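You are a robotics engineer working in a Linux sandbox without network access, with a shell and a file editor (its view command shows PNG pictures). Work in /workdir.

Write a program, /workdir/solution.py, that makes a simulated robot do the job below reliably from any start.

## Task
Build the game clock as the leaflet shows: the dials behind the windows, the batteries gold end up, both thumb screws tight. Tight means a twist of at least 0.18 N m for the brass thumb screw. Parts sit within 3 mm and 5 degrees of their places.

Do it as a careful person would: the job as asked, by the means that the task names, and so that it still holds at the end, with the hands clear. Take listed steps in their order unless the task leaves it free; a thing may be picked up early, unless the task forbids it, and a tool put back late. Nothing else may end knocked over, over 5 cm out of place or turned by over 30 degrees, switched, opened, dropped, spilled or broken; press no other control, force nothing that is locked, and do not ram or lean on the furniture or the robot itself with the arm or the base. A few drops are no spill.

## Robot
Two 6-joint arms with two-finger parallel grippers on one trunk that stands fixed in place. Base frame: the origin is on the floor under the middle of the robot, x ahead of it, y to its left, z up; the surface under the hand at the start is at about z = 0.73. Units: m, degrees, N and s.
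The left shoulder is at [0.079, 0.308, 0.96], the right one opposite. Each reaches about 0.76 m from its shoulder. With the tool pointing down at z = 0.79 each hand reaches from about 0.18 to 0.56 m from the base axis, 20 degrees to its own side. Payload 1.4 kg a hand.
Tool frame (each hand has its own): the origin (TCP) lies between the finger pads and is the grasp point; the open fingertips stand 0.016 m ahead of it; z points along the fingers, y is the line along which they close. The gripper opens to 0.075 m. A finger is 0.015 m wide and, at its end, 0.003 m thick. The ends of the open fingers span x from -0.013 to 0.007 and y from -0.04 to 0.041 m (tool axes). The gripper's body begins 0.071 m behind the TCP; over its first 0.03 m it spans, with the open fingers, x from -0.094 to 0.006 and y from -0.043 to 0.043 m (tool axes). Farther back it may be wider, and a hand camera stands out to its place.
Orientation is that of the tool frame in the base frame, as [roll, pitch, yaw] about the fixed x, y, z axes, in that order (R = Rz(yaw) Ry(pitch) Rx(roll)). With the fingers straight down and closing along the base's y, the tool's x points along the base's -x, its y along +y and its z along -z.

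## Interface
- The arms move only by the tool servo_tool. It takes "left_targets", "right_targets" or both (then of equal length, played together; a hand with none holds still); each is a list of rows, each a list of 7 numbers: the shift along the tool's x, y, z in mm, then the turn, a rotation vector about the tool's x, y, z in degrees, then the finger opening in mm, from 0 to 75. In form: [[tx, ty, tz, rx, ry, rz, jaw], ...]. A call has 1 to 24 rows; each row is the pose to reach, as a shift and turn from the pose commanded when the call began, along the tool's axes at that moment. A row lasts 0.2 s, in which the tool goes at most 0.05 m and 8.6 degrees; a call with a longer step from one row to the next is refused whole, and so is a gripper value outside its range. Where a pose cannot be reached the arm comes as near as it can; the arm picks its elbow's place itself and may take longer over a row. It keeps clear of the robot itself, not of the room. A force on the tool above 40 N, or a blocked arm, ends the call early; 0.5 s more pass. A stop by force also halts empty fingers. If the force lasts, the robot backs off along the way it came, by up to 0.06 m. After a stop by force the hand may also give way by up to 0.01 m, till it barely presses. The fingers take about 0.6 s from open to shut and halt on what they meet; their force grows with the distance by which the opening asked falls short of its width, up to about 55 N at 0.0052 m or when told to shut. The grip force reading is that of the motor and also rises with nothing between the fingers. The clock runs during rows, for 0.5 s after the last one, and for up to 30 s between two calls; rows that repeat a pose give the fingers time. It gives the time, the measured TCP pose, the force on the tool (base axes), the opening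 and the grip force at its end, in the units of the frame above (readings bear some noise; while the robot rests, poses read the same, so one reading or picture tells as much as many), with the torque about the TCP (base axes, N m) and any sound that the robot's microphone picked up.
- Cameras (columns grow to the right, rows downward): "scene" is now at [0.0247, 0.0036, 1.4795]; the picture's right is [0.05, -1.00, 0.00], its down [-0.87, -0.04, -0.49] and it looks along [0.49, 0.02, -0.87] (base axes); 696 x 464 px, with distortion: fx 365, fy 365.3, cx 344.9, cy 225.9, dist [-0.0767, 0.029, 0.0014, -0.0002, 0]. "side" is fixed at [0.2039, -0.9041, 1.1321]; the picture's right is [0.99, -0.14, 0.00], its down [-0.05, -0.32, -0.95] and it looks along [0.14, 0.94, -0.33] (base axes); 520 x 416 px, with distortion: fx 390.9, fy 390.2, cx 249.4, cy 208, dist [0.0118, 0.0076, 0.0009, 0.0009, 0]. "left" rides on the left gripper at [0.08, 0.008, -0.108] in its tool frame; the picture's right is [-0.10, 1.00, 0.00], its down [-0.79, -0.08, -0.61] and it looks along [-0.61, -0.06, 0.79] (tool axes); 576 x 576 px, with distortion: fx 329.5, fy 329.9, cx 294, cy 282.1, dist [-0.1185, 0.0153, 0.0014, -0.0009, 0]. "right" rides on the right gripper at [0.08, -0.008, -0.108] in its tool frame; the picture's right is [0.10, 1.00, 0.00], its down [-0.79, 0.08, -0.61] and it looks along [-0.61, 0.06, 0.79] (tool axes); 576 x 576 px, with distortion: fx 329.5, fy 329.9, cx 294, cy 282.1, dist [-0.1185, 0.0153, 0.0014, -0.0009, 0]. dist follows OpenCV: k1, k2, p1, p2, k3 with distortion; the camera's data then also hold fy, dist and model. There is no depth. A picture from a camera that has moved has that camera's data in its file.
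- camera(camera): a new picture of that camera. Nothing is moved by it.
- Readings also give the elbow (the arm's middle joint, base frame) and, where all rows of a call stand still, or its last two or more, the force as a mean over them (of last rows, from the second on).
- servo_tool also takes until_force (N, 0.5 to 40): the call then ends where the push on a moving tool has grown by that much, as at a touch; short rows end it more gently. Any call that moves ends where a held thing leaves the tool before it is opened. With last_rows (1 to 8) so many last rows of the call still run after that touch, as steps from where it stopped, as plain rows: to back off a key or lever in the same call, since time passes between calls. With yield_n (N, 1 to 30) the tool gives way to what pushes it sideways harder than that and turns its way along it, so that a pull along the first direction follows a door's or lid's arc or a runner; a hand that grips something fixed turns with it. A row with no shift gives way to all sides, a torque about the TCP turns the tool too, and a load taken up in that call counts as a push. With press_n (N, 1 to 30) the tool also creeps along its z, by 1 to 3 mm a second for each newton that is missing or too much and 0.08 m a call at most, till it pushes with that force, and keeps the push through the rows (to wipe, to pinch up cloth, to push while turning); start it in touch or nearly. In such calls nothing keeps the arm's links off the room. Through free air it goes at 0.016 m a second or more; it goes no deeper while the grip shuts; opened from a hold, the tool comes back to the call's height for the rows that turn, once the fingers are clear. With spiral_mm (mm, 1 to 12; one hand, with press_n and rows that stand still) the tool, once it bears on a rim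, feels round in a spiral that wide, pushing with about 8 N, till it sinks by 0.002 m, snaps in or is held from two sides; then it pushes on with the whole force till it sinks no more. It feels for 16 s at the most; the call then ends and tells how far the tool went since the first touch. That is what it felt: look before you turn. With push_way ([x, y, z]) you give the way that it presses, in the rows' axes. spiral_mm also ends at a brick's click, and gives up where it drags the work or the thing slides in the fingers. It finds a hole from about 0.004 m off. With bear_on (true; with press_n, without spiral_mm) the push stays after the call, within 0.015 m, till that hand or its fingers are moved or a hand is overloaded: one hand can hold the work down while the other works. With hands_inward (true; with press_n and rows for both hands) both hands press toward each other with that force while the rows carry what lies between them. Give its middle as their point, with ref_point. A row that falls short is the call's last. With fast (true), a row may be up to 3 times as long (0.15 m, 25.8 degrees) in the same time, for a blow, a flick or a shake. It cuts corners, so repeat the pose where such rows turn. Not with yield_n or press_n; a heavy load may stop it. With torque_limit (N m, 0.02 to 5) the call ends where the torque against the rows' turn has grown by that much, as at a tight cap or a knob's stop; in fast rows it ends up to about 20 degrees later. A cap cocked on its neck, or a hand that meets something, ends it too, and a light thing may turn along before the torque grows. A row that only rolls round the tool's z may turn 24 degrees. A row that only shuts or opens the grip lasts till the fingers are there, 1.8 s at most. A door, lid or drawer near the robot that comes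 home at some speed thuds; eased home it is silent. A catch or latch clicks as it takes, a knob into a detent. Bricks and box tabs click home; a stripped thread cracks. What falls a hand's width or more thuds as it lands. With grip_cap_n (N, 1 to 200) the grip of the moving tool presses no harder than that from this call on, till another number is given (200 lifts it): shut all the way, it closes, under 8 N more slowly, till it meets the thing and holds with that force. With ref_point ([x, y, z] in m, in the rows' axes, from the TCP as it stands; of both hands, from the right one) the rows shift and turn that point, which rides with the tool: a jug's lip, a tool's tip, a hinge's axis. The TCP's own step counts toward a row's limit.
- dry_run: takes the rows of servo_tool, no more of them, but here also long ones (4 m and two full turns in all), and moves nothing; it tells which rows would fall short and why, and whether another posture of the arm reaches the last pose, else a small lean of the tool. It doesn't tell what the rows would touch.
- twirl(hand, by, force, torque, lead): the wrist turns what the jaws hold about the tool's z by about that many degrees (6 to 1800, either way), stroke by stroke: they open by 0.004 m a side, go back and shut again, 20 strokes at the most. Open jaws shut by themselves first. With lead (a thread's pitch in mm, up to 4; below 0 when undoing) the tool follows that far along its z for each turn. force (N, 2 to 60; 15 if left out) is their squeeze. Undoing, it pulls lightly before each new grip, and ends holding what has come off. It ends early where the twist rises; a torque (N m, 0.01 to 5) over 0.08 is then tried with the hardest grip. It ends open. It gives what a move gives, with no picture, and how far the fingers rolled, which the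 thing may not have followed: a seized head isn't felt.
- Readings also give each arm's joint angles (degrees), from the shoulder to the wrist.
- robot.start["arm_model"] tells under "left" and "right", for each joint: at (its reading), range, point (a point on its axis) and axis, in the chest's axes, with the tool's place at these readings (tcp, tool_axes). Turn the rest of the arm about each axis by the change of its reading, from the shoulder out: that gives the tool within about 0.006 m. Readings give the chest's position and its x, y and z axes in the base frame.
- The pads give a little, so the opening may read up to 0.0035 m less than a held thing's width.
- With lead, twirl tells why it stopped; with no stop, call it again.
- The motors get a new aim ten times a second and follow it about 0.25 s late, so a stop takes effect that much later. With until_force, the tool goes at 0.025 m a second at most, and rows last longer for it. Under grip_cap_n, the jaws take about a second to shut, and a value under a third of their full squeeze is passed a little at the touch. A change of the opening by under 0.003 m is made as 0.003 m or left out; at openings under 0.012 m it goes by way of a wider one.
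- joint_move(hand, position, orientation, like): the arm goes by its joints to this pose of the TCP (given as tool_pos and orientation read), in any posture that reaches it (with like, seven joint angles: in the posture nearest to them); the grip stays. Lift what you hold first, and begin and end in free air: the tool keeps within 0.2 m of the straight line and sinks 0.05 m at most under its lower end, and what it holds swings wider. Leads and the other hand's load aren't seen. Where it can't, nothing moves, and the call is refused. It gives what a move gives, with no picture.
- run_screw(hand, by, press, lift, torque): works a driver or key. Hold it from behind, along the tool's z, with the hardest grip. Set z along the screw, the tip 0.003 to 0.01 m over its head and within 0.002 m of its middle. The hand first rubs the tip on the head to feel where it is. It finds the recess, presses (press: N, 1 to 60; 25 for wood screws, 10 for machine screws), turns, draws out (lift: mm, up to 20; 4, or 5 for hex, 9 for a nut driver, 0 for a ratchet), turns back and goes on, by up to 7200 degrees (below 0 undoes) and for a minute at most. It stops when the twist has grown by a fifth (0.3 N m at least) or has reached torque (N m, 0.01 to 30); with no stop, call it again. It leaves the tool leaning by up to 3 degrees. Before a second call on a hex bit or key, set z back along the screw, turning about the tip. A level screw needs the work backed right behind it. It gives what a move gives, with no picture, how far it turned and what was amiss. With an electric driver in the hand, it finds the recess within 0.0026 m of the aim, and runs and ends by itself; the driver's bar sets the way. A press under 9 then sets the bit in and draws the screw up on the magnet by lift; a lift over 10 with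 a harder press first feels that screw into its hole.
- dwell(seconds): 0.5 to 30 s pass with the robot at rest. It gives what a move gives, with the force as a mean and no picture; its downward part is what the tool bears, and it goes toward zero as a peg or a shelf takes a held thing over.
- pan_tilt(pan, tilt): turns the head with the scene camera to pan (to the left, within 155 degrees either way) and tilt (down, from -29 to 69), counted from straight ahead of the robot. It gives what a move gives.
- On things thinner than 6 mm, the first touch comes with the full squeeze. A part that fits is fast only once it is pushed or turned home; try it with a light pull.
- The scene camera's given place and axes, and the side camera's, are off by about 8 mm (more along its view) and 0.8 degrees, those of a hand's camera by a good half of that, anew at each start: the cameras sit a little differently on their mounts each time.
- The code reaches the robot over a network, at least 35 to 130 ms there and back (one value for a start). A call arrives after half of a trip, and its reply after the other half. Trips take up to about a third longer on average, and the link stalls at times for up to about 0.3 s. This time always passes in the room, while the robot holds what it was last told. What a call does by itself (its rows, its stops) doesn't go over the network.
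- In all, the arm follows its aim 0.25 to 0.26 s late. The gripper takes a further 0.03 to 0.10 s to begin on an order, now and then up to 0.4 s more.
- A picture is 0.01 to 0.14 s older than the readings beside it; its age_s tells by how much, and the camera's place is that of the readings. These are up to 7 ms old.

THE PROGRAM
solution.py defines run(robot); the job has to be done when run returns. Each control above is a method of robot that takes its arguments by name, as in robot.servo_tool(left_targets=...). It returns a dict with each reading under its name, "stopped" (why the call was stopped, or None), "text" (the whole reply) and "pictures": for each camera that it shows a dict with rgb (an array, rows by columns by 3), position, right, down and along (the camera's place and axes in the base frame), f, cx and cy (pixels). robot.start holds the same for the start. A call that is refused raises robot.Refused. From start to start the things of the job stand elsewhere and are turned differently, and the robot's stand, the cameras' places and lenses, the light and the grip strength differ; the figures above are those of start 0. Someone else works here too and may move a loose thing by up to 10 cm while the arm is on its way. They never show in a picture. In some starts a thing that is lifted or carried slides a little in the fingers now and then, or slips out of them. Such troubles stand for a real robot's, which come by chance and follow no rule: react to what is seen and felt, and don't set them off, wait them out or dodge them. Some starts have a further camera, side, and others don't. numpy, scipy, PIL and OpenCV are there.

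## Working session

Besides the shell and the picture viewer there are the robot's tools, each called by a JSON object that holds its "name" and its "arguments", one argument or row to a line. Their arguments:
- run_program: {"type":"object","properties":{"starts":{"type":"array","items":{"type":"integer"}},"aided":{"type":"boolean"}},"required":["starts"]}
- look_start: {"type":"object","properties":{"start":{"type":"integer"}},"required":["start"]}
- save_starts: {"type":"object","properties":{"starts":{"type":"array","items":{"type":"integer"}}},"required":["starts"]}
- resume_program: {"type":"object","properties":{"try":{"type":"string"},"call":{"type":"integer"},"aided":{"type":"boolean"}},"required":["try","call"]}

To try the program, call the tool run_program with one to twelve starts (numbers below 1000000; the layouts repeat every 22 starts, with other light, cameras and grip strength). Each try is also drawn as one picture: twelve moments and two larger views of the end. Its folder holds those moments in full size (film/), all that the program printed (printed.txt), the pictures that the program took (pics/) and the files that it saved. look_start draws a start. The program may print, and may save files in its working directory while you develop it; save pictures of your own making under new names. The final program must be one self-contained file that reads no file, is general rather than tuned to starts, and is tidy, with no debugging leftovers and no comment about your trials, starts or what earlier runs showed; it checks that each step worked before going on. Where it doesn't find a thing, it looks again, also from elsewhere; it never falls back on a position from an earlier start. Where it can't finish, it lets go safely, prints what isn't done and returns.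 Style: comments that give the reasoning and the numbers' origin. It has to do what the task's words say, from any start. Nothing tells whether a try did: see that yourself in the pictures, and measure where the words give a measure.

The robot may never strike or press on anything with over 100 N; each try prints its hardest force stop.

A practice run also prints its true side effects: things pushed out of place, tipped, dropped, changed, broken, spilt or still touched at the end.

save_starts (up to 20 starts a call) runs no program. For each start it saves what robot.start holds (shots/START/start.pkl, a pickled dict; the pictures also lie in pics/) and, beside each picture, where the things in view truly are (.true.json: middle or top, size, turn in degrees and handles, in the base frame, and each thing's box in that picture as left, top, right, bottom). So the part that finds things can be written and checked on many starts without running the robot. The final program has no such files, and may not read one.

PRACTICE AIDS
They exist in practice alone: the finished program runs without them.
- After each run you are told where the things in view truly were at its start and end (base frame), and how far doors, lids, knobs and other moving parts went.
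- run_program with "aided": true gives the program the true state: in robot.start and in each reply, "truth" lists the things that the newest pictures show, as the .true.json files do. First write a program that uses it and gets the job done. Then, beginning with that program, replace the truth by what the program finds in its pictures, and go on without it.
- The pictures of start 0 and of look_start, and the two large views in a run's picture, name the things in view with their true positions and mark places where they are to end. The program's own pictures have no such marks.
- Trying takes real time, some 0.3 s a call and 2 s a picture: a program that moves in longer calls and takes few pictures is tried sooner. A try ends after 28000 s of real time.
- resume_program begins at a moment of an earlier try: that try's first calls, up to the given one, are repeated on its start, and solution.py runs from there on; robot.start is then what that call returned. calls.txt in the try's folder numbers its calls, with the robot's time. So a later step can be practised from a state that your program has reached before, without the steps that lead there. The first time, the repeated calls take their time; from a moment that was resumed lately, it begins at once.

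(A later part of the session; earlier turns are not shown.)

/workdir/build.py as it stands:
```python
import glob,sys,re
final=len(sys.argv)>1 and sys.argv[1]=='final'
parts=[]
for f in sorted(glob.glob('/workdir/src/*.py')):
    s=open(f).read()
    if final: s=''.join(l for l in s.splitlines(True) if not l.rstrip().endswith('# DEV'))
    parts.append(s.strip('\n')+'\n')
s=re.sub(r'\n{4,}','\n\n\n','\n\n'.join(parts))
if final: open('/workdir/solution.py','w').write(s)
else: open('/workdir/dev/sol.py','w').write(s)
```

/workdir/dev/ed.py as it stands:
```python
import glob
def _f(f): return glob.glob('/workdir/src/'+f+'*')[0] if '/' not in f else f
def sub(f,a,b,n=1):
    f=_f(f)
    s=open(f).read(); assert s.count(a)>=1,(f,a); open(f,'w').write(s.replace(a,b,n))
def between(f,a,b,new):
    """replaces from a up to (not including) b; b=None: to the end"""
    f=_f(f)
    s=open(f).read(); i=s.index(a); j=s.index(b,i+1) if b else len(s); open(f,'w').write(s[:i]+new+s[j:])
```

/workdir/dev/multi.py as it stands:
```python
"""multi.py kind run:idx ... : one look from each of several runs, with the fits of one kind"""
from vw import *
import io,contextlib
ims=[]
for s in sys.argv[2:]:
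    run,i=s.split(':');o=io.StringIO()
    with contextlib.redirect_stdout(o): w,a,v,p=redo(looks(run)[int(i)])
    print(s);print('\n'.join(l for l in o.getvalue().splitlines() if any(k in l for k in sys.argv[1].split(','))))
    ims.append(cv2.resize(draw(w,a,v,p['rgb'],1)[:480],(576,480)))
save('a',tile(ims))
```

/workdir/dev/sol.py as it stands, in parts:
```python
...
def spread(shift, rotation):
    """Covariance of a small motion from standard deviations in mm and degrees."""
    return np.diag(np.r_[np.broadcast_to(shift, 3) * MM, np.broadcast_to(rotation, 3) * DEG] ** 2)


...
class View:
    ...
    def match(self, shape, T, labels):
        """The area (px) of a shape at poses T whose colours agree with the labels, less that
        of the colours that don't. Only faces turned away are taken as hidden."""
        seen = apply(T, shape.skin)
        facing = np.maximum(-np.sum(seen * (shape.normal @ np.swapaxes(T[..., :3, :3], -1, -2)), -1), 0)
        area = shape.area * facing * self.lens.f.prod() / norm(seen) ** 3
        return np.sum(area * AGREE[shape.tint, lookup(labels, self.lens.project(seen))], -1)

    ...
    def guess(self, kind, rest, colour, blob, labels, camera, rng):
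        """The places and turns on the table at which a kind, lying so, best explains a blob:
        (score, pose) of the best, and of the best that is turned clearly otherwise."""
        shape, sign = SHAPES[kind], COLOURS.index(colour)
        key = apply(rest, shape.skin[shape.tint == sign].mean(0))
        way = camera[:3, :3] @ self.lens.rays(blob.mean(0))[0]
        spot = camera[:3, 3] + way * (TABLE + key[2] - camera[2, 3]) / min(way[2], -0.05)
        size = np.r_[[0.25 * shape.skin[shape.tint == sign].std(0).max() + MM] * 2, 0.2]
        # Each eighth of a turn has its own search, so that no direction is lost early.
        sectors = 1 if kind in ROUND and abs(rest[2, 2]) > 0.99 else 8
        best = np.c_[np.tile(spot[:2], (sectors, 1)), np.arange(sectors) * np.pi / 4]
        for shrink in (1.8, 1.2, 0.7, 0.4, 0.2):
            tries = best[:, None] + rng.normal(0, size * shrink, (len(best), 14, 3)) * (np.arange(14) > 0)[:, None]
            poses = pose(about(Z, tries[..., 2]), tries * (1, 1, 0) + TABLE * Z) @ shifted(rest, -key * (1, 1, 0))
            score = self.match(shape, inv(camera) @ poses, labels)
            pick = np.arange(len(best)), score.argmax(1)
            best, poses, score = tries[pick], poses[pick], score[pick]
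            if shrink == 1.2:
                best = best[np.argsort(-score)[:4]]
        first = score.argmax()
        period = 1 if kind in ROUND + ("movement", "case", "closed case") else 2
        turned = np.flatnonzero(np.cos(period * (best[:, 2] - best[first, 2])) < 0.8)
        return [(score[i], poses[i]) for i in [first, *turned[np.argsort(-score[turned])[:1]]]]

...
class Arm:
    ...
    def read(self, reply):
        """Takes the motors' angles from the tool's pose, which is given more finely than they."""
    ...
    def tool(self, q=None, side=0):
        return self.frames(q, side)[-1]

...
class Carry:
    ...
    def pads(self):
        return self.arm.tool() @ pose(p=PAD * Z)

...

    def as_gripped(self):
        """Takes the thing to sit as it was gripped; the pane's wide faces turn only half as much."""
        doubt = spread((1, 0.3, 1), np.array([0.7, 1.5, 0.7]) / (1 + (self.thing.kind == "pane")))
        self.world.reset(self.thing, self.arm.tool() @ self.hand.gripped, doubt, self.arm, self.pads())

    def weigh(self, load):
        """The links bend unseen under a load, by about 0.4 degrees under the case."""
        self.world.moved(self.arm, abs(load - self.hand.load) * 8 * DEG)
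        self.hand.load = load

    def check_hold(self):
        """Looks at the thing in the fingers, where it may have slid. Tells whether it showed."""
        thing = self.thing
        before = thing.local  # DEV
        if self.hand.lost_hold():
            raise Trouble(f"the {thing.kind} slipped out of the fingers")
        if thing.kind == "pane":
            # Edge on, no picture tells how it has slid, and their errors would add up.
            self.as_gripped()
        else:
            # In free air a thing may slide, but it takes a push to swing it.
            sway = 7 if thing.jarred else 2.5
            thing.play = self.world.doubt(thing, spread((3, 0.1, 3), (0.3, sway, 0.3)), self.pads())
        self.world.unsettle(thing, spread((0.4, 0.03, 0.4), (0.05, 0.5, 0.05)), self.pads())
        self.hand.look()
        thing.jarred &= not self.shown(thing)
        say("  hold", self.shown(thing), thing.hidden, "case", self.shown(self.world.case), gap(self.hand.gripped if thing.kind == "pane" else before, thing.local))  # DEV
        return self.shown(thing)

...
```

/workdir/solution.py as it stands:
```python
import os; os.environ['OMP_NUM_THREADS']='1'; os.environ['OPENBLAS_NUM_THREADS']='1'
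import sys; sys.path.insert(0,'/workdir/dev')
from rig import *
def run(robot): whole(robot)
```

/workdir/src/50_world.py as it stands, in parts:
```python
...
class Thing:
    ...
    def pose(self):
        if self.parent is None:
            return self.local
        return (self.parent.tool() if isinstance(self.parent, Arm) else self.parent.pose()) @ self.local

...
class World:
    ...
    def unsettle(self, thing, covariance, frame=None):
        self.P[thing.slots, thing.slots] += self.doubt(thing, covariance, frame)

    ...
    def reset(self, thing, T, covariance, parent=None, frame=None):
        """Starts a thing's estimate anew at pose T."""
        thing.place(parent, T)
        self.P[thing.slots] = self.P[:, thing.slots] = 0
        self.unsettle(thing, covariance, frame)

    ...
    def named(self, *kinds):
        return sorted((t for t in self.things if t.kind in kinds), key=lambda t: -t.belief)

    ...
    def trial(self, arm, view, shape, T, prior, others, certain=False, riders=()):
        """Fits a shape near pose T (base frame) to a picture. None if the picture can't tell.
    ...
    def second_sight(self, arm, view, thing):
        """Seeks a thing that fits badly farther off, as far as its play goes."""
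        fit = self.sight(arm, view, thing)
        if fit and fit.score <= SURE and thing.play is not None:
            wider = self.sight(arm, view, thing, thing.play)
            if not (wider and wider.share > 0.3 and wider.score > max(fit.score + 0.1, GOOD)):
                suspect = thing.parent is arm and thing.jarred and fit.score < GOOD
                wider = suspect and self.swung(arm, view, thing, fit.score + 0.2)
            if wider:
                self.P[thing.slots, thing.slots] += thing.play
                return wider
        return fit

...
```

```bash
cd /workdir/dev && cat > e1.py <<'EOF'
from ed import *
between('80','''    def as_gripped(self):''','''    def weigh(self''','''    def as_gripped(self):
        """Takes the thing to sit as it was gripped. The pane's wide faces let it turn only half as
        much as other things; and edge on, no picture tells how it has slid between them."""
        world, thing, pane = self.world, self.thing, self.thing.kind == "pane"
        doubt = spread((1, 0.3, 1), np.array([0.7, 1.5, 0.7]) / (1 + pane))
        world.reset(thing, self.arm.tool() @ self.hand.gripped, doubt, self.arm, self.pads())
        if not pane:
            thing.play = world.doubt(thing, spread((3, 0.1, 3), (0.3, 7, 0.3)), self.pads())

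''')
between('80','''            # Edge on, no picture tells how it has slid, and their''','''        self.world.unsettle(thing, spread((0.4''','''            # It shows only edge on, and the errors of such pictures would add up.
            self.as_gripped()
''')
sub('50','''        """Seeks a thing that fits badly farther off, as far as its play goes."""''','''        """Seeks a thing that fits badly farther off, as far as its play goes. In free air a held
        thing only slides; it takes a push to swing it round."""''')
EOF
python e1.py && cd .. && python build.py && cd dev && python multi.py "white plunger" 057_start241:100 057_start241:101 057_start241:102 057_start241:103 057_start241:104 057_start241:105 2>&1 | cut -c1-150 | awk '/057/{n=0} {if(n++<4) print}'
```

```text
057_start241:100
     white plunger old sc 0.76 sup 0.95 ag 0.36 sp 0.00 sh 1.00 st 0.0/0.0 [ 0.36  0.45  0.16  0.   -0.05  0.24]
     white plunger old sc 0.77 sup 0.95 ag 0.37 sp 0.00 sh 1.00 st 0.0/0.0 [ 0.49  0.25  0.49 -0.02 -0.09  1.77]
057_start241:101
     white plunger old sc -0.08 sup 0.45 ag 0.02 sp 0.00 sh 0.83 st 0.0/0.0 [ 0.77 -0.01  0.26 -0.19 -1.27 -0.  ]
     white plunger old sc -0.08 sup 0.45 ag 0.02 sp 0.00 sh 0.83 st 0.0/0.0 [ 0.77 -0.01  0.26 -0.19 -1.28 -0.  ]
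     white plunger old sc -0.13 sup 0.43 ag -0.02 sp 0.00 sh 0.82 st 0.0/0.0 [ 0.01  0.05  2.08 -0.18 -1.63 -0.  ]
057_start241:102
     white plunger old sc 0.12 sup 0.48 ag 0.19 sp 0.00 sh 0.82 st 0.0/0.0 [-0.83  0.07  0.69 -0.04  0.97  0.  ]
     white plunger old sc 0.12 sup 0.48 ag 0.19 sp 0.00 sh 0.82 st 0.0/0.0 [-0.84  0.07  0.69 -0.03  0.99 -0.  ]
     white plunger old sc 0.15 sup 0.50 ag 0.19 sp 0.00 sh 0.82 st 0.0/0.0 [-1.87  0.11  2.06 -0.03  1.56 -0.  ]
057_start241:103
     white plunger old sc 0.27 sup 0.61 ag 0.21 sp 0.00 sh 0.82 st 0.0/0.0 [-0.55  0.11  1.18  0.01  0.1  -0.  ]
     white plunger old sc 0.25 sup 0.59 ag 0.20 sp 0.00 sh 0.82 st 0.0/0.0 [-0.62  0.08  1.21 -0.04  0.22 -0.  ]
     white plunger old sc 0.26 sup 0.60 ag 0.21 sp 0.00 sh 0.81 st 0.0/0.0 [-5.97  0.26  3.28  0.15  7.96  0.  ]
057_start241:104
     white plunger old sc 0.77 sup 0.81 ag 0.51 sp 0.00 sh 0.82 st 0.0/0.0 [ 0.57 -0.04  0.67 -0.06 -1.48 -0.  ]
     white plunger old sc 0.77 sup 0.81 ag 0.51 sp 0.00 sh 0.82 st 0.0/0.0 [ 0.59 -0.05  0.65 -0.07 -1.49 -0.  ]
     white plunger old sc 0.75 sup 0.79 ag 0.51 sp 0.00 sh 0.82 st 0.0/0.0 [ 0.54 -0.03  0.9  -0.06 -1.66 -0.  ]
057_start241:105
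     white plunger new0 0 sc 0.96 sup 0.96 ag 0.93 sp 0.00 sh 1.00 st 0.0/0.0 [-0.62  0.17 -0.08  0.01  0.02  0.  ]
```

View /workdir/v/a.png

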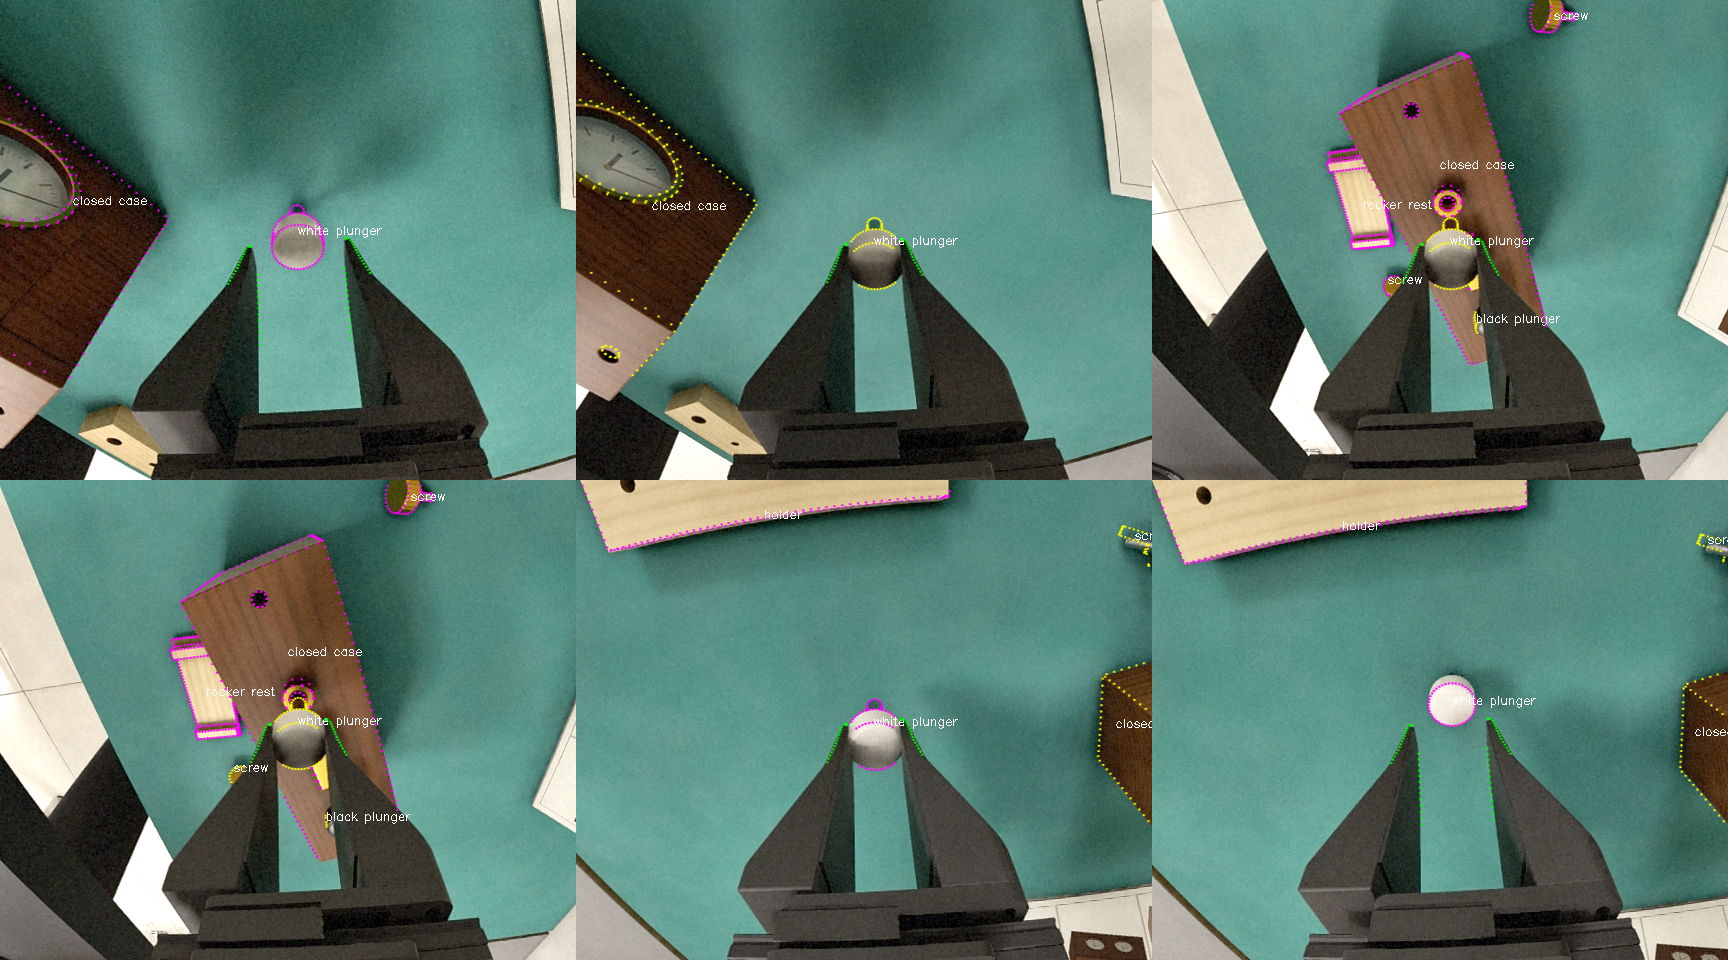

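```bash
cd /workdir && python build.py final && wc solution.py && awk 'length>120 {print FNR": "length": "$0}' solution.py; grep -n -i -E "DEV|say\(|\.log\(|note\(|mark\(|start [0-9]|trial|debug|TODO|\brun [0-9]|earlier|tried|pickle|open\(" solution.py | head -30; python - <<'EOF'
import ast,re,collections
src=open('/workdir/solution.py').read();t=ast.parse(src)
words=collections.Counter(re.findall(r'[A-Za-z_][A-Za-z_0-9]*',src))
for n in ast.walk(t):
    if isinstance(n,(ast.FunctionDef,ast.ClassDef)) and words[n.name]<2: print('unused def',n.name)
    if isinstance(n,ast.Attribute) and isinstance(n.ctx,ast.Store) and words[n.attr]<2: print('unused attr',n.attr)
for n in t.body:
    if isinstance(n,ast.Assign):
        for x in ast.walk(n.targets[0]):
            if isinstance(x,ast.Name) and words[x.id]<2: print('unused global',x.id)
for f in ast.walk(t):
    if isinstance(f,ast.FunctionDef):
        st=collections.Counter();ld=collections.Counter()
        for x in ast.walk(f):
            if isinstance(x,ast.Name): (st if isinstance(x.ctx,ast.Store) else ld)[x.id]+=1
        for k in st:
            if not ld[k] and k!='_': print('unused local',f.name,k)
        for a in f.args.args:
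            if a.arg!='self' and not ld[a.arg]: print('unused arg',f.name,a.arg)
EOF
```

```text
  3227  22617 176000 solution.py
1861: 127:         tall = [(t.shape, t.pose()) for t in world.named("case", "closed case", "movement") if not isinstance(t.parent, Thing)]
105:    """Covariance of a small motion from standard deviations in mm and degrees."""
540:        log = np.log(rgb + 8)
547:                 for a in (red, blue, log[..., 1] - np.float32(np.log(lens.exposure + 8))))
1112:    def trial(self, arm, view, shape, T, prior, others, certain=False, riders=()):
1153:        fit = self.trial(arm, view, thing.shape, thing.pose(), H @ self.P @ H.T + spread(0.05, 0.02) + extra,
1288:                    fit = self.trial(arm, view, shape, T, self.pinned(arm, shape, T, slack),
1325:                fit = self.trial(arm, view, shape, T, self.pinned(arm, shape, T, slack), scene)
1876:        near = np.exp(-(np.log(norm(way) / (distance + 0.6 * thing.shape.radius)) / 0.45) ** 2)
2099:        tried = sum(norm((tools - failure) * (1, 1, 1, 10)).sum(-1) < 0.8 for failure in thing.failures)
2100:        cost = np.where((tried > 1) & (thing.kind not in ("case", "pane")), np.inf, 3.0 * tried)
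2326:    def site(self, case, todo, loose):
2346:        order = [seat.kind for seat in todo]
2370:        for seat in todo:
2666:        If it does not get on, it is lifted and tried again: where it landed tells how to aim
2836:    def todo(self):
2997:        self.seek(self.todo())
3007:        self.site = self.planner.site(self.world.case, self.todo(), self.loose())
3026:        if seat.deep and seat.entered and not self.seek([other for other in self.todo() if other.kind == seat.kind]):
3075:        if all(other.kind != seat.kind for other in self.todo()):
3118:            elif seat := next((seat for seat in self.todo() if seat.deep and seat.under(world.case, suspect)), None):
3153:        todo, held = self.todo(), self.laden().held()
3156:        wanted = held and self.placed and todo and held.kind == todo[0].kind and self.laden().balks < 2
3168:        if todo:
3169:            return f"the {todo[0].kind} (part {self.seats.index(todo[0]) + 1})", lambda: self.install(todo[0])
3216:        undone = [f"the {seat.kind} is not in" for seat in self.todo()]
```

```bash
cd /workdir && cat src/75_planning.py | grep -v "# DEV$"
```

```text
# ------------------------------------------------------------------------------- planning
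# Costs are sums of small numbers, 1 for a mild drawback; what can't be done costs infinity.

RISE = 0.04  # how far the hand comes straight down on a part, and lifts it
STROKE_GAP = 10 * MM  # how much wider than a screw's head the fingers go back round it
FETCH = 14  # seconds from choosing a grip until the fingers shut, as a rule
STOPOVER = 4  # the cost of putting a part down to grip it anew
# The upright hand round the head of a screw that stands in the case, every 15 degrees of roll.
TWIRLS = pose(about(Z, np.arange(24) * 15 * DEG) @ FLANGE[:3, :3], 0.137 * Z)
# The shut hand with its fingertips at the origin, pointing down and out to any way, at any roll.
SHOVES = np.array([pose(about(Z, way) @ about(Y, -lean) @ about(Z, roll) @ FLANGE[:3, :3]) @ pose(p=-16 * MM * Z)
                   for way, lean, roll in grid(range(0, 360, 45), (0, 12, 26, 40), range(0, 360, 30)) * DEG])
# The rocker as a hook, hanging down and out along x with its lower end at the origin; and the
# patch of table under the hand that holds it so.
HOOKS = np.vstack([alike("rocker", pose(about(Z, way) @ about(Y, -lean)) @ pose(p=np.array([50, 0, -4]) * MM))
                   for way, lean in grid((-20, -10, 0, 10, 20), (90, 100, 110, 120)) * DEG])
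LANE = Shape([box("dark", (-330, 30), (-115, 115), (-12, -10))])


def cheapest(costs):
    return np.unravel_index(np.argmin(costs), costs.shape)


class Move:
    """One carrying of a thing: the hand, its grip, and the thing's poses as they suit that grip.

    end: the number of the goal that it goes to, or None for a stopover.
    """

    def __init__(self, hand, grips, grip, start, goal, end):
        self.hand, self.grip, self.start, self.goal, self.end = hand, grip, start, goal, end
        self.tool, self.width = grips.tool[grip], grips.width[grip]
        self.approach, self.opening = grips.approach[grip], grips.opening[grip]


class Planner:
    """Chooses hands, grips and places. Its tables of costs run over (pose, hand, grip)."""

    def __init__(self, world, hands):
        self.world, self.hands = world, hands
        self.grips = {kind: Grips(kind) for kind in PINCHES}
        self.seats = seats(self.grips)
        self.reserved = []  # (shape, pose) of places that are kept free for the hook

    def strain(self, tools, low=0, high=RISE):
        """The cost of each hand's posture (last axis) on the straight way up from tool poses."""
        ends = np.array([shifted(tools, np.multiply.outer(rise, Z)) for rise in (low, high)])
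        costs = []
        for hand in self.hands:
            q = solve(hand.arm.base @ nudge(hand.arm.errors[4]), ends) - hand.arm.errors[0]
            # The wrist's stop comes sooner by its offset; with the arm far out, by nearly twice that.
            spare = np.minimum(room(q), room(q + hand.arm.errors[0] * (0, 0, 0, 1.8, 0, 0))).min(0)
            cost = np.interp(spare / DEG, (4, 9, 14, 20), (2, 0.5, 0.15, 0))
            cost += np.clip(np.abs(q[0, ..., 4]) / (40 * DEG) - 1, 0, 2)
            costs.append(np.where(spare > 4 * DEG, cost, np.inf))
        # The wrist has to stay off the slab that the arms stand on.
        wrist = apply(ends[0], inv(FLANGE)[:3, 3])
        slab = np.where((wrist[..., 0] < 0.21) & (wrist[..., 2] < 0.96), np.inf, 0)
        return np.stack(costs, -1) + slab[..., None]

    def stances(self, tools, width, scene, low=0, high=RISE, cost=0, usable=workable):
        """The costs of tools (pose, grip) that are open so wide, among the things of a scene."""
        low, width, cost = (np.broadcast_to(a, tools.shape[:2]) for a in (low, width, cost))
        cost = cost + 3 * np.abs(tools[..., 2, 1])
        costs = np.full((*tools.shape[:2], 2), np.inf)
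        some = usable(tools) & np.isfinite(cost)
        costs[some] = cost[some, None] + self.strain(tools[some], low[some], high)
        for hand, table in zip(self.hands, np.moveaxis(costs, -1, 0)):
            for share in (0, 0.5, 1):
                some = np.isfinite(table)
                if some.any():
                    rise = low[some] + share * (high - low[some])
                    q = hand.arm.angles(shifted(tools[some], np.outer(rise, Z)))
                    clear = hand.clearance(q, width[some], scene=scene, cap=0.012, alone=True)
                    table[some] += np.where(clear > 3 * MM, 0.7 * (1 - clear / 0.012) ** 2, np.inf)
        return np.swapaxes(costs, 1, 2)

    def picks(self, thing, T, ghosts=(), gone=()):
        """The poses that are like T, and the costs of the grips on a thing that lies so.

        ghosts: (shape, pose) of what will be there by then. gone: things that will not.
        """
        world, grips, poses = self.world, self.grips[thing.kind], alike(thing.kind, T)
        tools = poses[:, None] @ grips.approach
        # A grip that has failed twice is given up, if the thing can be shoved instead.
        tried = sum(norm((tools - failure) * (1, 1, 1, 10)).sum(-1) < 0.8 for failure in thing.failures)
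        cost = np.where((tried > 1) & (thing.kind not in ("case", "pane")), np.inf, 3.0 * tried)
        inside = [(t.shape, T @ t.local) for t in world.children(thing)]
        scene = world.obstacles(thing, *gone) + list(ghosts)
        costs = self.stances(tools, grips.opening, scene + inside, cost=cost)
        costs[:, [hand.held() not in (None, thing) for hand in self.hands]] = np.inf
        # On the way down, nothing should stand between the thing and the camera.
        v, g = np.nonzero(np.isfinite(costs).any(1))
        sight = apply(tools[v, g], np.linspace(PAD * Z, EYE, 9)[1:]) + np.outer(np.linspace(0, RISE / 2, 9)[1:], Z)
        costs[v, :, g] += 1.5 * (nearest(sight, np.zeros(8), scene, 0.01) < MM)[:, None]
        if thing.kind == "pane" and isinstance(thing.parent, Thing):
            # The holder needs room to turn with the pane.
            v, g = np.nonzero(np.isfinite(costs).any(1) & (grips.opening > grips.width + WIDE + MM))
            turned = tools[v, g] @ inv(poses[v] @ grips.tool[g]) @ thing.parent.pose()
            points = self.outline("pane holder", turned)
            scene = world.obstacles(thing.parent, *gone) + list(ghosts)
            tight = nearest(points, np.zeros(points.shape[1]), scene, 0.01) < 3 * MM
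            costs[v[tight], :, g[tight]] += 20
        return poses, costs

    def holding(self, thing):
        """The same for a thing that is in a hand: only the grip that it has is possible."""
        grips = self.grips[thing.kind]
        off = gap(inv(thing.local), grips.tool)
        costs = np.full((1, 2, len(off)), np.inf)
        costs[0, self.world.arms.index(thing.parent),
              np.argmin(norm(off[:, :3]) + 0.05 * norm(off[:, 3:]) + 1e-4 * grips.cost)] = 0
        return thing.pose()[None], costs

    def puts(self, thing, seat, T):
        """The same for a seat, with the case at pose T."""
        grips, poses = self.grips[seat.kind], T @ seat.poses
        scene = self.world.obstacles(self.world.case, thing)
        costs = self.stances(poses[:, None] @ grips.tool, grips.width + NARROW, scene,
                             seat.drop, seat.over, seat.cost)
        for move in seat.failures:
            costs[:, self.hands.index(move.hand), move.grip] += 0.7
            costs[move.end, self.hands.index(move.hand)] += 0.7
        return poses, costs

    def places(self, yaws):
        """Poses on a 2 cm grid on the table, where it is known and within reach."""
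        ground, every = self.world.ground, np.s_[::2, ::2]
        fine = (ground.inside > 0.02) & (ground.apart > 0) & (ground.reach < 0.56) & (ground.reach > 0.18)
        spots = pose(p=ground.points.reshape(*ground.SIZE, 3)[every][fine[every]])
        return (spots[:, None] @ pose(about(Z, np.arange(yaws) * 2 * np.pi / yaws))).reshape(-1, 4, 4)

    def outline(self, kind, poses):
        """Points about 10 mm apart along the edges of the box round a kind, and along its floor."""
        shape = SHAPES[kind]
        ticks = [np.linspace(a, b, int((b - a) / 0.012) + 2) for a, b in zip(shape.low, shape.high)]
        edges = [grid(*[t if j == k else t[[0, -1]] for j, t in enumerate(ticks)]) for k in range(3)]
        return apply(poses, np.vstack(edges + [grid(ticks[0], shape.middle[1:2], shape.low[2:])]))

    def elbow_room(self, kind, poses, scene, cap):
        """How far a kind at these poses stays from other things, the unknown and the table's edge."""
        ground, points = self.world.ground, self.outline(kind, poses)
        known = np.minimum(ground.at(ground.inside, points) + 0.01, ground.at(ground.apart, points) + 0.02)
        return np.minimum(known.min(1), nearest(points, np.zeros(points.shape[1]), scene, cap))

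    def stopovers(self, thing, scene):
        """Poses on the table in which a thing could be left: the poses, rough costs of the
        grips there, and a fee for each."""
        kind, grips, found = thing.kind, self.grips[thing.kind], []
        for n, rest in enumerate(RESTING[kind]):
            upright = kind in ROUND and abs(rest[2, 2]) > 0.99
            places = self.world.rng.permutation(self.places(1 if upright else 12))[:1500]
            free = self.elbow_room(kind, places @ rest, scene, 0.05)
            # Not only the roomiest, which may all be out of one hand's reach.
            order = np.argsort(-free + self.world.rng.uniform(0, 0.04, len(free)))[:120 if n else 400]
            order = order[free[order] > 0.015]
            tools = alike(kind, rest)[:, None] @ grips.tool
            some = workable(tools)
            widths = np.broadcast_to(grips.opening, some.shape)[some]
            some[some] = (apply(tools[some], hand_points(widths))[..., 2] - HAND_RADII).min(1) > 0
            costs = np.full((len(grips.tool), len(order), 2), np.inf)
            np.minimum.at(costs, np.nonzero(some)[1], self.strain(places[order] @ tools[some][:, None]))
            found.append((places[order] @ rest, np.moveaxis(costs, 0, -1),
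                          STOPOVER + (n > 0) + 30 * (0.05 - free[order])))
        return map(np.concatenate, zip(*found))

    def plan(self, thing, goals, puts, ghosts=(), aside=False):
        """The cost of bringing a thing to one of the goals, and the next Move on that way.

        aside: that move has to be to a stopover, clear of the ghosts (things still to come).
        """
        grips = self.grips[thing.kind]
        starts, picks = self.holding(thing) if thing.root() else self.picks(thing, thing.ahead(FETCH))
        take, onward = picks.min(0) + grips.cost, puts.min(0)

        def move(goals, puts, final):
            end, h, g = cheapest(take + puts)
            return Move(self.hands[h], grips, g, starts[picks[:, h, g].argmin()], goals[end], end if final else None)

        best = np.inf if aside else (take + onward).min(), move(goals, puts, True)
        # The pane could not be taken up again from the table.
        if best[0] < STOPOVER + 2 or thing.kind == "pane" and not aside:
            return best
        reserved = self.reserved * (thing.kind != "rocker")
        poses, rough, fees = self.stopovers(thing, self.world.obstacles(thing) + reserved + list(ghosts))
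        if not len(poses):
            return best
        # What the rest of the way costs with each grip, and from each stopover.
        for _ in range(3):
            rest = fees + (rough + grips.cost + onward).min((1, 2))
            onward = np.minimum(onward, (rough + rest[:, None, None]).min(0))
        total = (take + rough).min((1, 2)) + rest
        for n, i in enumerate(np.argsort(total)[:60]):
            if total[i] < best[0] - 0.5 and (n < 12 or np.isinf(best[0])):
                stops, there = self.picks(thing, poses[i], ghosts)
                cost = (take + there).min() + fees[i] + (there + grips.cost + onward).min()
                if cost < best[0]:
                    best = cost, move(stops, there, False)
        return best

    def topple(self, thing):
        """The like for a rocker on its side, which no grip can lay flat. It is let go leaning
        50 degrees, and falls by itself from 33 degrees on."""
        grips, scene = self.grips["rocker"], self.world.obstacles(thing)
        starts, picks = self.holding(thing) if thing.root() else self.picks(thing, thing.pose())
        take = picks.min(0) + grips.cost
        places = self.world.rng.permutation(self.places(12))[:1500]
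        places = places[np.argsort(-self.elbow_room("rocker", places, scene, 0.06), kind="stable")[:60]]
        goals = np.concatenate([alike("rocker", T @ shifted(resting("rocker", (40, 0)), 4 * MM * Z)) for T in places])
        costs = take + self.stances(goals[:, None] @ grips.tool, grips.width + NARROW, scene, 3 * MM,
                                    cost=take.min(0), usable=lambda tools: tools[..., 2, 2] < -0.5)
        end, h, g = cheapest(costs)
        return costs.min(), Move(self.hands[h], grips, g, starts[picks[:, h, g].argmin()], goals[end], None)

    def stuck(self, thing, gone=()):
        """Whether a part lies so that no grip can get at it."""
        return not (thing.root() or np.isfinite(self.picks(thing, thing.pose(), gone=gone)[1]).any())

    def shove(self, thing, gone=()):
        """How shut fingertips best push a stuck part out into the open, by 3, 6 or 9 cm: the
        hand and the tool's first and last pose. None if there is no way."""
        T, middle, scene = thing.pose(), thing.middle(), self.world.obstacles(thing)
        body, best = apply(T, thing.shape.body), (np.inf, None)
        for way in about(Z, np.arange(24) * 15 * DEG) @ X:
            # The tips come down 12 mm behind the part, to 4.5 mm above what it lies on.
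            tip = np.r_[middle[:2], body[:, 2].min() + 4.5 * MM] + way * ((body - middle) @ way).min()
            tools = shifted(SHOVES, (tip + np.outer(np.arange(-12, 90, 10) * MM, way))[:, None])
            costs = self.stances(tools[:1], 0, self.world.obstacles(), cost=2 + 2 * SHOVES[:, 2, 2])[0]
            path = shifted(T, np.outer(np.arange(10) * 0.01, way))
            free = self.elbow_room(thing.kind, path, scene, 0.03)
            for n in (3, 6, 9):
                if costs.min() > best[0] or np.isinf(costs.min()) or free[:n + 1].min() < min(free[0], 5 * MM) - 2 * MM:
                    break
                there = self.stances(tools[n - 1:n + 2], 0, scene, cost=np.where(np.isinf(costs.min(0)), np.inf, 0))
                costs = np.maximum(costs, there.max(0))
                take = (self.picks(thing, path[n], gone=gone)[1] + self.grips[thing.kind].cost).min()
                # If that does not free it, another shove may; but not from farther out.
                far = self.world.ground.at(self.world.ground.reach, path[n, :3, 3]) > 0.5
                total = costs.min() + (take if far else min(take, 10)) + 100 * (0.03 - free[n]) + 0.1 * n
                if total < best[0]:
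                    h, g = cheapest(costs)
                    best = total, (self.hands[h], tools[0, g], tools[n + 1, g])
        return best[1]

    def haul(self, holder, home, hook, loose):
        """How the rocker, held as a hook, swings the near end of the pane's holder toward the
        robot; or back, given the holder's home. Fingertips would only slide over the holder.

        Returns the hook's poses (step, goal), the costs of the grips for each goal, the holder's
        last pose, and the loose parts in the way. Reserves the room for all that.
        """
        world, grips, ends = self.world, self.grips["rocker"], alike("pane", holder.pose())
        h, k = cheapest(np.array([norm(apply(ends, 0.095 * X) - hand.arm.base[:3, 3]) for hand in self.hands]))
        hand, T, shares = self.hands[h], ends[k], np.linspace(0, 1, 5)
        x, y, _ = apply(inv(T), hand.arm.base[:3, 3] if home is None else T[:3, 3] + like("pane", home, T)[:3, 0])
        # The pane can be pinched once it points at the shoulder within about 25 degrees.
        angle = np.arctan2(y, x) if home is not None else np.sign(y) * np.clip(
            np.arctan2(abs(y), x) - 25 * DEG, 20 * DEG, 55 * DEG)
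        # Pushed sideways at one end, the holder turns about the other.
        path = T @ pose(about(Z, shares * angle), -0.085 * X) @ pose(p=0.085 * X)
        # The hook starts 10 mm off the holder's side, and creeps away from its corner.
        spots = np.c_[85 - 10 * shares, -np.sign(y) * (41 - 9 * shares), 12 + 0 * shares] * MM
        points = np.array([apply(at, spot) for at, spot in zip(path, spots)])
        out = points - hand.arm.base[:3, 3]
        lanes = pose(about(Z, np.arctan2(out[:, 1], out[:, 0])), points)
        way, outline = lanes[:, None] @ HOOKS, self.outline("pane holder", path)
        tools, fixed = way[:, :, None] @ grips.tool, world.obstacles(holder, *loose)
        scenes = [[(holder.shape, at)] + [(t.shape, at @ t.local) for t in world.children(holder)] for at in path]
        body = apply(way[0], hook.shape.body)
        cost = np.where(nearest(body, np.zeros(body.shape[1]), scenes[0], 0.01) > 2 * MM, 0, np.inf)[:, None]
        for step, scene in zip(tools, scenes):
            cost = self.stances(step, grips.width, fixed + scene, cost=cost, usable=lambda t: t[..., 2, 2] < 0)[:, h]
        goal, g = np.nonzero(np.isfinite(cost))
        if not len(g) or nearest(outline, np.zeros(outline.shape[1]), fixed, 0.01).min() < 3 * MM:
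            raise Trouble("there is no way to move the pane's holder", holder)
        spheres = hand.spheres(hand.arm, hand.arm.angles(tools[:, goal, g].reshape(-1, 4, 4)), 0.012)
        loose = [t for t in loose if t.parent is None and t is not hook]
        meets = np.zeros((len(loose), len(g)), bool)
        for thing, row in zip(loose, meets):
            scene = [(thing.shape, thing.pose())]
            row[:] = np.minimum(nearest(*spheres, scene, 0.02).reshape(len(path), -1).min(0),
                                nearest(outline, np.zeros(outline.shape[1]), scene, 0.02).min()) < 0.012
        costs = np.full((len(HOOKS), 2, len(grips.tool)), np.inf)
        costs[goal, h, g] = np.where(meets.any(0), np.inf, cost[goal, g] / len(path))
        self.reserved = [(LANE, lanes[0]), (LANE, lanes[-1])] + [(holder.shape, at) for at in path]
        blockers = meets[:, np.argmin(cost[goal, g] + 100 * meets.sum(0))]
        return way, costs, path[-1], [t for t, blocks in zip(loose, blockers) if blocks]

    def twirls(self, sites, seat, scene=None):
        """The least cost of turning a screw with the case at each of these sites; the wrist needs
        30 degrees to either side. Without a scene, only the joints' ranges count."""
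        tools = sites[:, None] @ pose(p=seat.local[:3, 3] * (1, 1, 0)) @ TWIRLS
        costs = self.strain(tools, -0.01, 0.03) if scene is None else np.swapaxes(
            self.stances(tools, 23.6 * MM + STROKE_GAP, scene, -3 * MM, 0.025), 1, 2)
        return np.max([np.roll(costs, k, 1) for k in range(-2, 3)], 0).min((1, 2))

    def stroke(self, screw):
        """The best way to turn a screw that stands in the case: the hand, its grip, and the
        screw's poses (in the case) from the beginning of a stroke to its end."""
        grips, case = self.grips["screw"], self.world.case
        poses = pose(about(Z, -np.arange(24) * 15 * DEG), screw.local[:3, 3])
        costs = self.stances(case.pose() @ poses[:, None] @ grips.tool, grips.width + STROKE_GAP,
                             self.world.obstacles(screw), -3 * MM, 0.025, 3 * grips.cost)
        costs += (angle_between(grips.tool[:, :3, 2], -Z) / (20 * DEG)) ** 2
        # From 30 to 150 degrees a stroke; short strokes take long.
        lengths = range(3, 12)
        runs = np.array([np.mean([np.roll(costs, -k, 0) for k in range(n)], 0) + 10 / (n - 1) for n in lengths])
        n, first, h, g = cheapest(runs)
        if not np.isfinite(runs.min()):
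            raise Trouble("no hand can get at a screw to turn it", case)
        return self.hands[h], grips.tool[g], np.roll(poses, -first, 0)[:lengths[n]]

    def site(self, case, todo, loose):
        """Where the case is best put for the seats still to do, of which the first must be
        possible there. Returns that pose and the loose parts in the way; None if it stays."""
        world, ground = self.world, self.world.ground
        sites = np.concatenate([case.pose()[None], self.places(24)])
        cost = sum(np.minimum(self.twirls(sites, seat), 12) for seat in self.seats[-2:])
        order = np.r_[0, 1 + np.argsort(cost[1:] + world.rng.uniform(0, 6, len(sites) - 1))[:4000]]
        sites, cost = sites[order], cost[order]
        fixed = world.obstacles(case, *[t for t in loose if t.kind != "pane"]) + self.reserved
        fee = np.where(self.elbow_room("case", sites, fixed, 0.02) > 0.012, 2.0, np.inf)
        points = self.outline("case", sites)
        cost += 20 * np.maximum(0.1 - ground.at(ground.free, points).min(1), 0)
        # A part close beside the case is hard to get at, and one closer still has to go first.
        apart = np.array([nearest(points, np.zeros(points.shape[1]), [(t.shape, t.pose())] * (not t.root()), 0.15)
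                          for t in loose])
        fee += np.where(apart < 0.02, STOPOVER + 1, np.maximum(1.5 - 25 * apart, 0)).sum(0)
        fee[0] = 0
        order = np.r_[0, 1 + np.argsort((cost + fee)[1:] + world.rng.uniform(0, 4, len(sites) - 1))[:250]]
        sites, cost, apart = sites[order], (cost + fee)[order], apart[:, order]

        order = [seat.kind for seat in todo]

        def take(thing, ghosts=(), gone=()):
            costs = (self.holding(thing) if thing.root() else self.picks(thing, thing.pose(), ghosts, gone))[1]
            return (costs.min(0) + self.grips[thing.kind].cost).T

        def in_turn(thing, ghosts=()):
            """The costs of a part's grips once the parts before it are gone."""
            before = [t for t in loose if t.kind in order[:order.index(thing.kind)]]
            return take(thing, ghosts, [case] + before)

        def way(there, takes, detour, g=slice(None)):
            return np.minimum((there + takes[g]).min((-1, -2)), there.min((-1, -2)) + takes.min() + detour)

        def effort(takes, sites=slice(None)):
            total = 0
            for n, (seat, g, there) in enumerate(works):
                ways = [way(there[sites], takes[t], np.inf if t.kind == "pane" else STOPOVER + 3, g)
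                        for t in takes if t.kind == seat.kind]
                # What can't be done here takes another move of the case, but not once that is shut.
                total += np.minimum(np.mean(ways or [0], 0), 1000 if not n else 14 if seat in self.seats[:7] else 40)
            return total

        works = []
        for seat in todo:
            some = np.arange(len(seat.poses)) % (1 + (seat.kind in ROUND)) == 0
            v, g = np.nonzero(np.isfinite(seat.cost) & some[:, None])
            tools = sites[:, None] @ seat.poses[v] @ self.grips[seat.kind].tool[g]
            works.append((seat, g, self.strain(tools, seat.drop[v, g], seat.over) + seat.cost[v, g, None]))
        takes = {thing: in_turn(thing) for thing in loose if thing.kind in order}
        cost[1:] += way(self.strain(sites[1:, None] @ self.grips["case"].tool), take(case), STOPOVER + 3)
        # The best few are checked with the case standing there, in the way of the fingers.
        best, hopes = (np.inf, 0, []), cost + effort(takes)
        for n, i in enumerate(np.argsort(hopes)[:30]):
            if hopes[i] >= best[0] or n >= 10 and best[0] < hopes[i] + 20:
                break
            near = {t: d[i] for t, d in zip(loose, apart) if d[i] < 0.15 and t in takes}
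            # The case may come to stand 8 mm nearer to a part than planned.
            ghosts = {t: shifted(sites[i], 8 * MM * bool(i) * unit((t.middle() - sites[i, :3, 3]) * (1, 1, 0)))
                      for t in near}
            barred = {t: in_turn(t, [(case.shape, ghosts[t])]) for t in near}
            blockers = [t for t in near if i and (near[t] < 0.02 or barred[t].min() > take(t).min() + STOPOVER + 1)]
            total = cost[i] + effort(takes | {t: barred[t] for t in near if t not in blockers}, i)
            total += sum(take(t).min() + (STOPOVER + 1) * (near[t] >= 0.02) for t in blockers)
            built = fixed + [(SHAPES[s.kind], sites[i] @ s.local) for s in self.seats[6:9]]
            total += sum(20 * np.isinf(self.twirls(sites[[i]], seat, built)[0]) for seat in self.seats[-2:])
            if total < best[0]:
                best = total, i, blockers
        return (sites[best[1]], best[2]) if best[1] else None
```

```bash
cd /workdir/dev && cat > e1.py <<'EOF'
from ed import *
sub('65','''        tall = [(t.shape, t.pose()) for t in world.named("case", "closed case", "movement") if not isinstance(t.parent, Thing)]
''','''        tall = [(t.shape, t.pose()) for t in world.named("case", "closed case", "movement")
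                if not isinstance(t.parent, Thing)]
''')
sub('50','def trial(self, arm','def match(self, arm')
sub('50','self.trial(','self.match(',9)
EOF
python e1.py && cd .. && python build.py && python build.py final && python -c "
import ast;ast.parse(open('solution.py').read())
import solution;print('ok',solution.run)" && awk 'length>120' solution.py | wc -l && grep -c "trial" solution.py; grep -n "#" solution.py | cut -d'#' -f2- | cut -c1-130 | awk 'NR<=400' | grep -v -- "-----"
```

```text
ok <function run at 0x7f8ffd68efc0>
0
0
 height of the table top, as the task gives it
 A pose is a 4 x 4 matrix; a small motion is (shift, rotation vector). Most take stacks.
 The chain of robot.start["arm_model"], restated with zero angles where the upper arm stands
 upright, the forearm level and the fingers point down.
 Colours as a white-balanced hand camera shows them when the table's green reads 85.
 the label of pixels that tell nothing
 Seen this nearly end on, a round part's side mirrors the table and its head hides its shank.
 Drawings in mm, measured in close pictures. Each part stands upright on z = 0, with x along
 it; windows and dials face -y.
 their first piece is the head, the last the stem
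 a plunger's head shows so much taller when seen side-on
 The colour by which each kind is first noticed, large and sure kinds before small ones.
 How things can lie: turned about their x and y by so many degrees. A screw or a plunger on
 its side rests on its head like a wheel, or leans on that and on its tip.
 Counted from the one whose y is level, the line along which a lying part is gripped.
 The least and the most that a blob of such a colour covers (square mm).
 Edges are sought in these mixtures of R, G and B; brightness counts little, since shadows
 change it too.
 Typical looks of each colour in light, in shade and (brass) when it mirrors the table:
 log(R / G), log(B / G) and log(G / the table's G), each channel raised by 8 against noise.
 A polished stem mirrors the table when it stands, and the ceiling when it lies.
 The grey gripper body fills the bottom middle of every picture: the white reference.
 Where no table shows behind a thing, it is mostly a light wall, the leaflet or deep shade.
 With a rounding of 2 to 3 mm, half of that is gone 17 degrees from side-on.
 Steps under 2 are grain; a third of the expected step counts in full.
 An edge has to show if its colours differ well, unless it lies in deep shade.
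 A mark is good to 0.7 px. Beyond 60 marks, more of them share the same errors.
 A long thing that has slid along itself misses only its ends, so the direction in
 which the fewest edges are found counts as much as all the others.
 The head reaches 13 mm from its middle, and has bright and dark strips of its own.
 Each eighth of a turn has its own search, so that no direction is lost early.
 A finger in the tool frame (mm), measured with the other hand's camera. At each z: the x of
 its slanted far edge and its thickness; the edge near the camera runs straight along z.
 The pitch and the lean of the wrist give the most: 2 to 3 degrees for 0.3 m of lever.
 grows with each sighting, falls when it is missed in plain view
 evidence that it is not turned end for end
 the number of the last picture that showed it
 the last picture could not tell
 how it may have slid in the fingers or stuck above its seat (covariance)
 it has met something since it last showed in the fingers
 poses of the tool in which it could not be gripped
 if it rolls; and when and where it showed
 Scores of fits run up to 1: one that needs no second thought, one that will do for a new
 thing, and one that will do for a thing where it was expected.
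 someone may move a thing by 10 cm; a first guess at it is good to 3 cm
 things, with some to spare for false ones
 the one that is built on, once that is settled
 the kinds that may lie on the table
 the kinds that are missed, and may have fallen anywhere
 things that were just missed in a picture, but then found in their place
 -- the filter
 -- pictures
 Blur makes the thin tips look thicker, so their distance is not taken from this.
 A rim by itself tells in which direction it lies (to 0.7 px), and no more.
 All edges of a thing may be off alike, by half a pixel; that tells on a small, far one.
 The windows' rims, and the wells and the edge of the block that they are in.
 Pictures of the parts on the leaflet have white all round; a tab has its movement.
 The usual way of lying comes first, unless another fits clearly better.
 The pane stands 15 mm deep in the slot, which leaves it a little play.
 The work on the case pushes it about.
 What shows whole and plainly fixes the camera first; the rest is then sought closely.
 The case is not left in doubt, as the parts in it are sought from it.
 Where the arms stand at the start, and round their feet, there is no wall.
 Body, motor, and the camera on its stalk; each a few mm larger than it is.
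 The slab that the arms stand on and their feet, as far out as dry_run finds the robot's body.
 Friction holds each joint back by about this much; both ways are learnt as it moves.
 N m / rad, from the sag under the case
 the opening and that thing's pose when it gripped what it holds
 how often that has since failed to go into its seat, or down on the table
 -- what is in the way
 The fingertips may come as near to the table, or to a wall, as a part there needs them to.
 A load stays above the table, in case it slips out.
 Every fifth point will do, with 15 mm to spare.
 -- moving
 The shoulder's friction grows with its load: by half of the usual for each 0.25 m.
 The way bows outward round the shoulder, so the last choice draws the hand in as well.
 In a tight corner, some posture off the straight way may still lead round.
 Swing, shoulder, elbow, the hand's pitch, its lean and its roll.
 Where no table shows and no part is known, there is something to be made out.
 Until all is known, the hand stays well above the tallest part.
 Where each kind may be pinched: a point on it (mm), the line of closing, the width there (mm)
 and what speaks against that place. The later ones serve when a part has fallen over.
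 such a pinch only serves to fetch a part from a tight corner, or off its head
 the point of the tool's z, 4 mm behind the fingertips, that goes to a pinch
 about where a hand's camera sits, in the tool frame
 How the fingers may lean at a pinch; 55 degrees is as far as the camera stays off the table.
 how much wider than the part the fingers come and leave
 The fingers may stay a little short; but a bush is so low that they would squeeze it out.
 A round part looks the same from the other side, so one side will do for it.
 The camera should see how it leans in the fingers.
 the moves to it that went wrong
 little shows of the part in it
 a part has been let go in it, or has slipped out right above it
 of a screw, as measured (N m)
 Costs are sums of small numbers, 1 for a mild drawback; what can't be done costs infinity.
 how far the hand comes straight down on a part, and lifts it
 how much wider than a screw's head the fingers go back round it
 seconds from choosing a grip until the fingers shut, as a rule
 the cost of putting a part down to grip it anew
 The upright hand round the head of a screw that stands in the case, every 15 degrees of roll.
 The shut hand with its fingertips at the origin, pointing down and out to any way, at any roll.
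 The rocker as a hook, hanging down and out along x with its lower end at the origin; and the
 patch of table under the hand that holds it so.
 (shape, pose) of places that are kept free for the hook
 The wrist's stop comes sooner by its offset; with the arm far out, by nearly twice that.
 The wrist has to stay off the slab that the arms stand on.
 A grip that has failed twice is given up, if the thing can be shoved instead.
 On the way down, nothing should stand between the thing and the camera.
 The holder needs room to turn with the pane.
 Not only the roomiest, which may all be out of one hand's reach.
 The pane could not be taken up again from the table.
 What the rest of the way costs with each grip, and from each stopover.
 The tips come down 12 mm behind the part, to 4.5 mm above what it lies on.
 If that does not free it, another shove may; but not from farther out.
 The pane can be pinched once it points at the shoulder within about 25 degrees.
 Pushed sideways at one end, the holder turns about the other.
 The hook starts 10 mm off the holder's side, and creeps away from its corner.
 From 30 to 150 degrees a stroke; short strokes take long.
 A part close beside the case is hard to get at, and one closer still has to go first.
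 What can't be done here takes another move of the case, but not once that is shut.
 The best few are checked with the case standing there, in the way of the fingers.
 The case may come to stand 8 mm nearer to a part than planned.
 Weights in N, from how far the arm sags under them.
 a part that leans so much over its seat has swung round in the fingers
 An arm that is almost stretched may stand 6 mm from where it is read.
 The pane hardly shows edge on, but its holder does.
 The joints stick, so the hand lands a millimetre or two off; by much more if it meets
 something. Across the fingers there is the most room for that.
 The pads give by up to 3.5 mm.
 The pads centre the thing and turn it flat to them; along them it stays as it was.
 It shows only edge on, and the errors of such pictures would add up.
 A finger that lies under the thing has to be drawn out lengthwise.
 The robot also stops where a finger that still brushed the thing comes off it.
 If it is held up time and again, it is on the table after all, but not as it seems to be.
 The pane may hang lower than it seems to, so it comes in as high as the arm allows.
 A poor fit in plain view is a warning; if it comes back, it is the light's doing.
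 The post between the movements ends 12 mm down. Each wall is aimed past by about 3 mm.
 A failure hints that the pane has slid in the fingers, so the moves are wider after one.
 The pane is kept leaning on the front wall. Many strokes would swing it in the fingers.
 A round part may lean along the pads, which is also the way that the camera judges worst.
 Steps of the golden angle fill a disc evenly.
 It has gone in, so this is where the opening is.
 It is caught from the side, and more of this would drag the case along.
 from where it stands on its thread, to the top's face
 N m: the task's twist, and how far a reading may be off
 2 mm deeper than a pinch, so that the pads cover the whole rim.
 where the fingers took hold, against where they should have
 torques read while the screw ran freely: mostly the wrist's own friction
 Half as many turns again as it takes.
 moves, good or bad, that one step of the leaflet may take
 the hand that moved last
 where the case is to go, and the parts that are in the way there
 the case stands where it can be worked on
 how often a part may still be shoved before its turn
 where the pane's holder stood if it was drawn in; moves to put it back
 the number of seats that are shut in, the top's included
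 searches in a row that have found nothing
 -- finding things
 The hands take turns of three pictures. After one turn each, all is looked at anew.
 -- moving things
 The part is nowhere else, so it is in there, unless the pictures say otherwise.
 It may be the case's place that stands in the way.
 It has not caught its thread, so it is taken out and set in again.
 -- when something goes wrong
 -- the whole job
 A part that will not go in may sit otherwise in the fingers than it seems to. But the pane
 stays in the hand, since it could not be taken up again.
 Numbers that make no sense come from a wrong belief too; a fresh look mends both.
```

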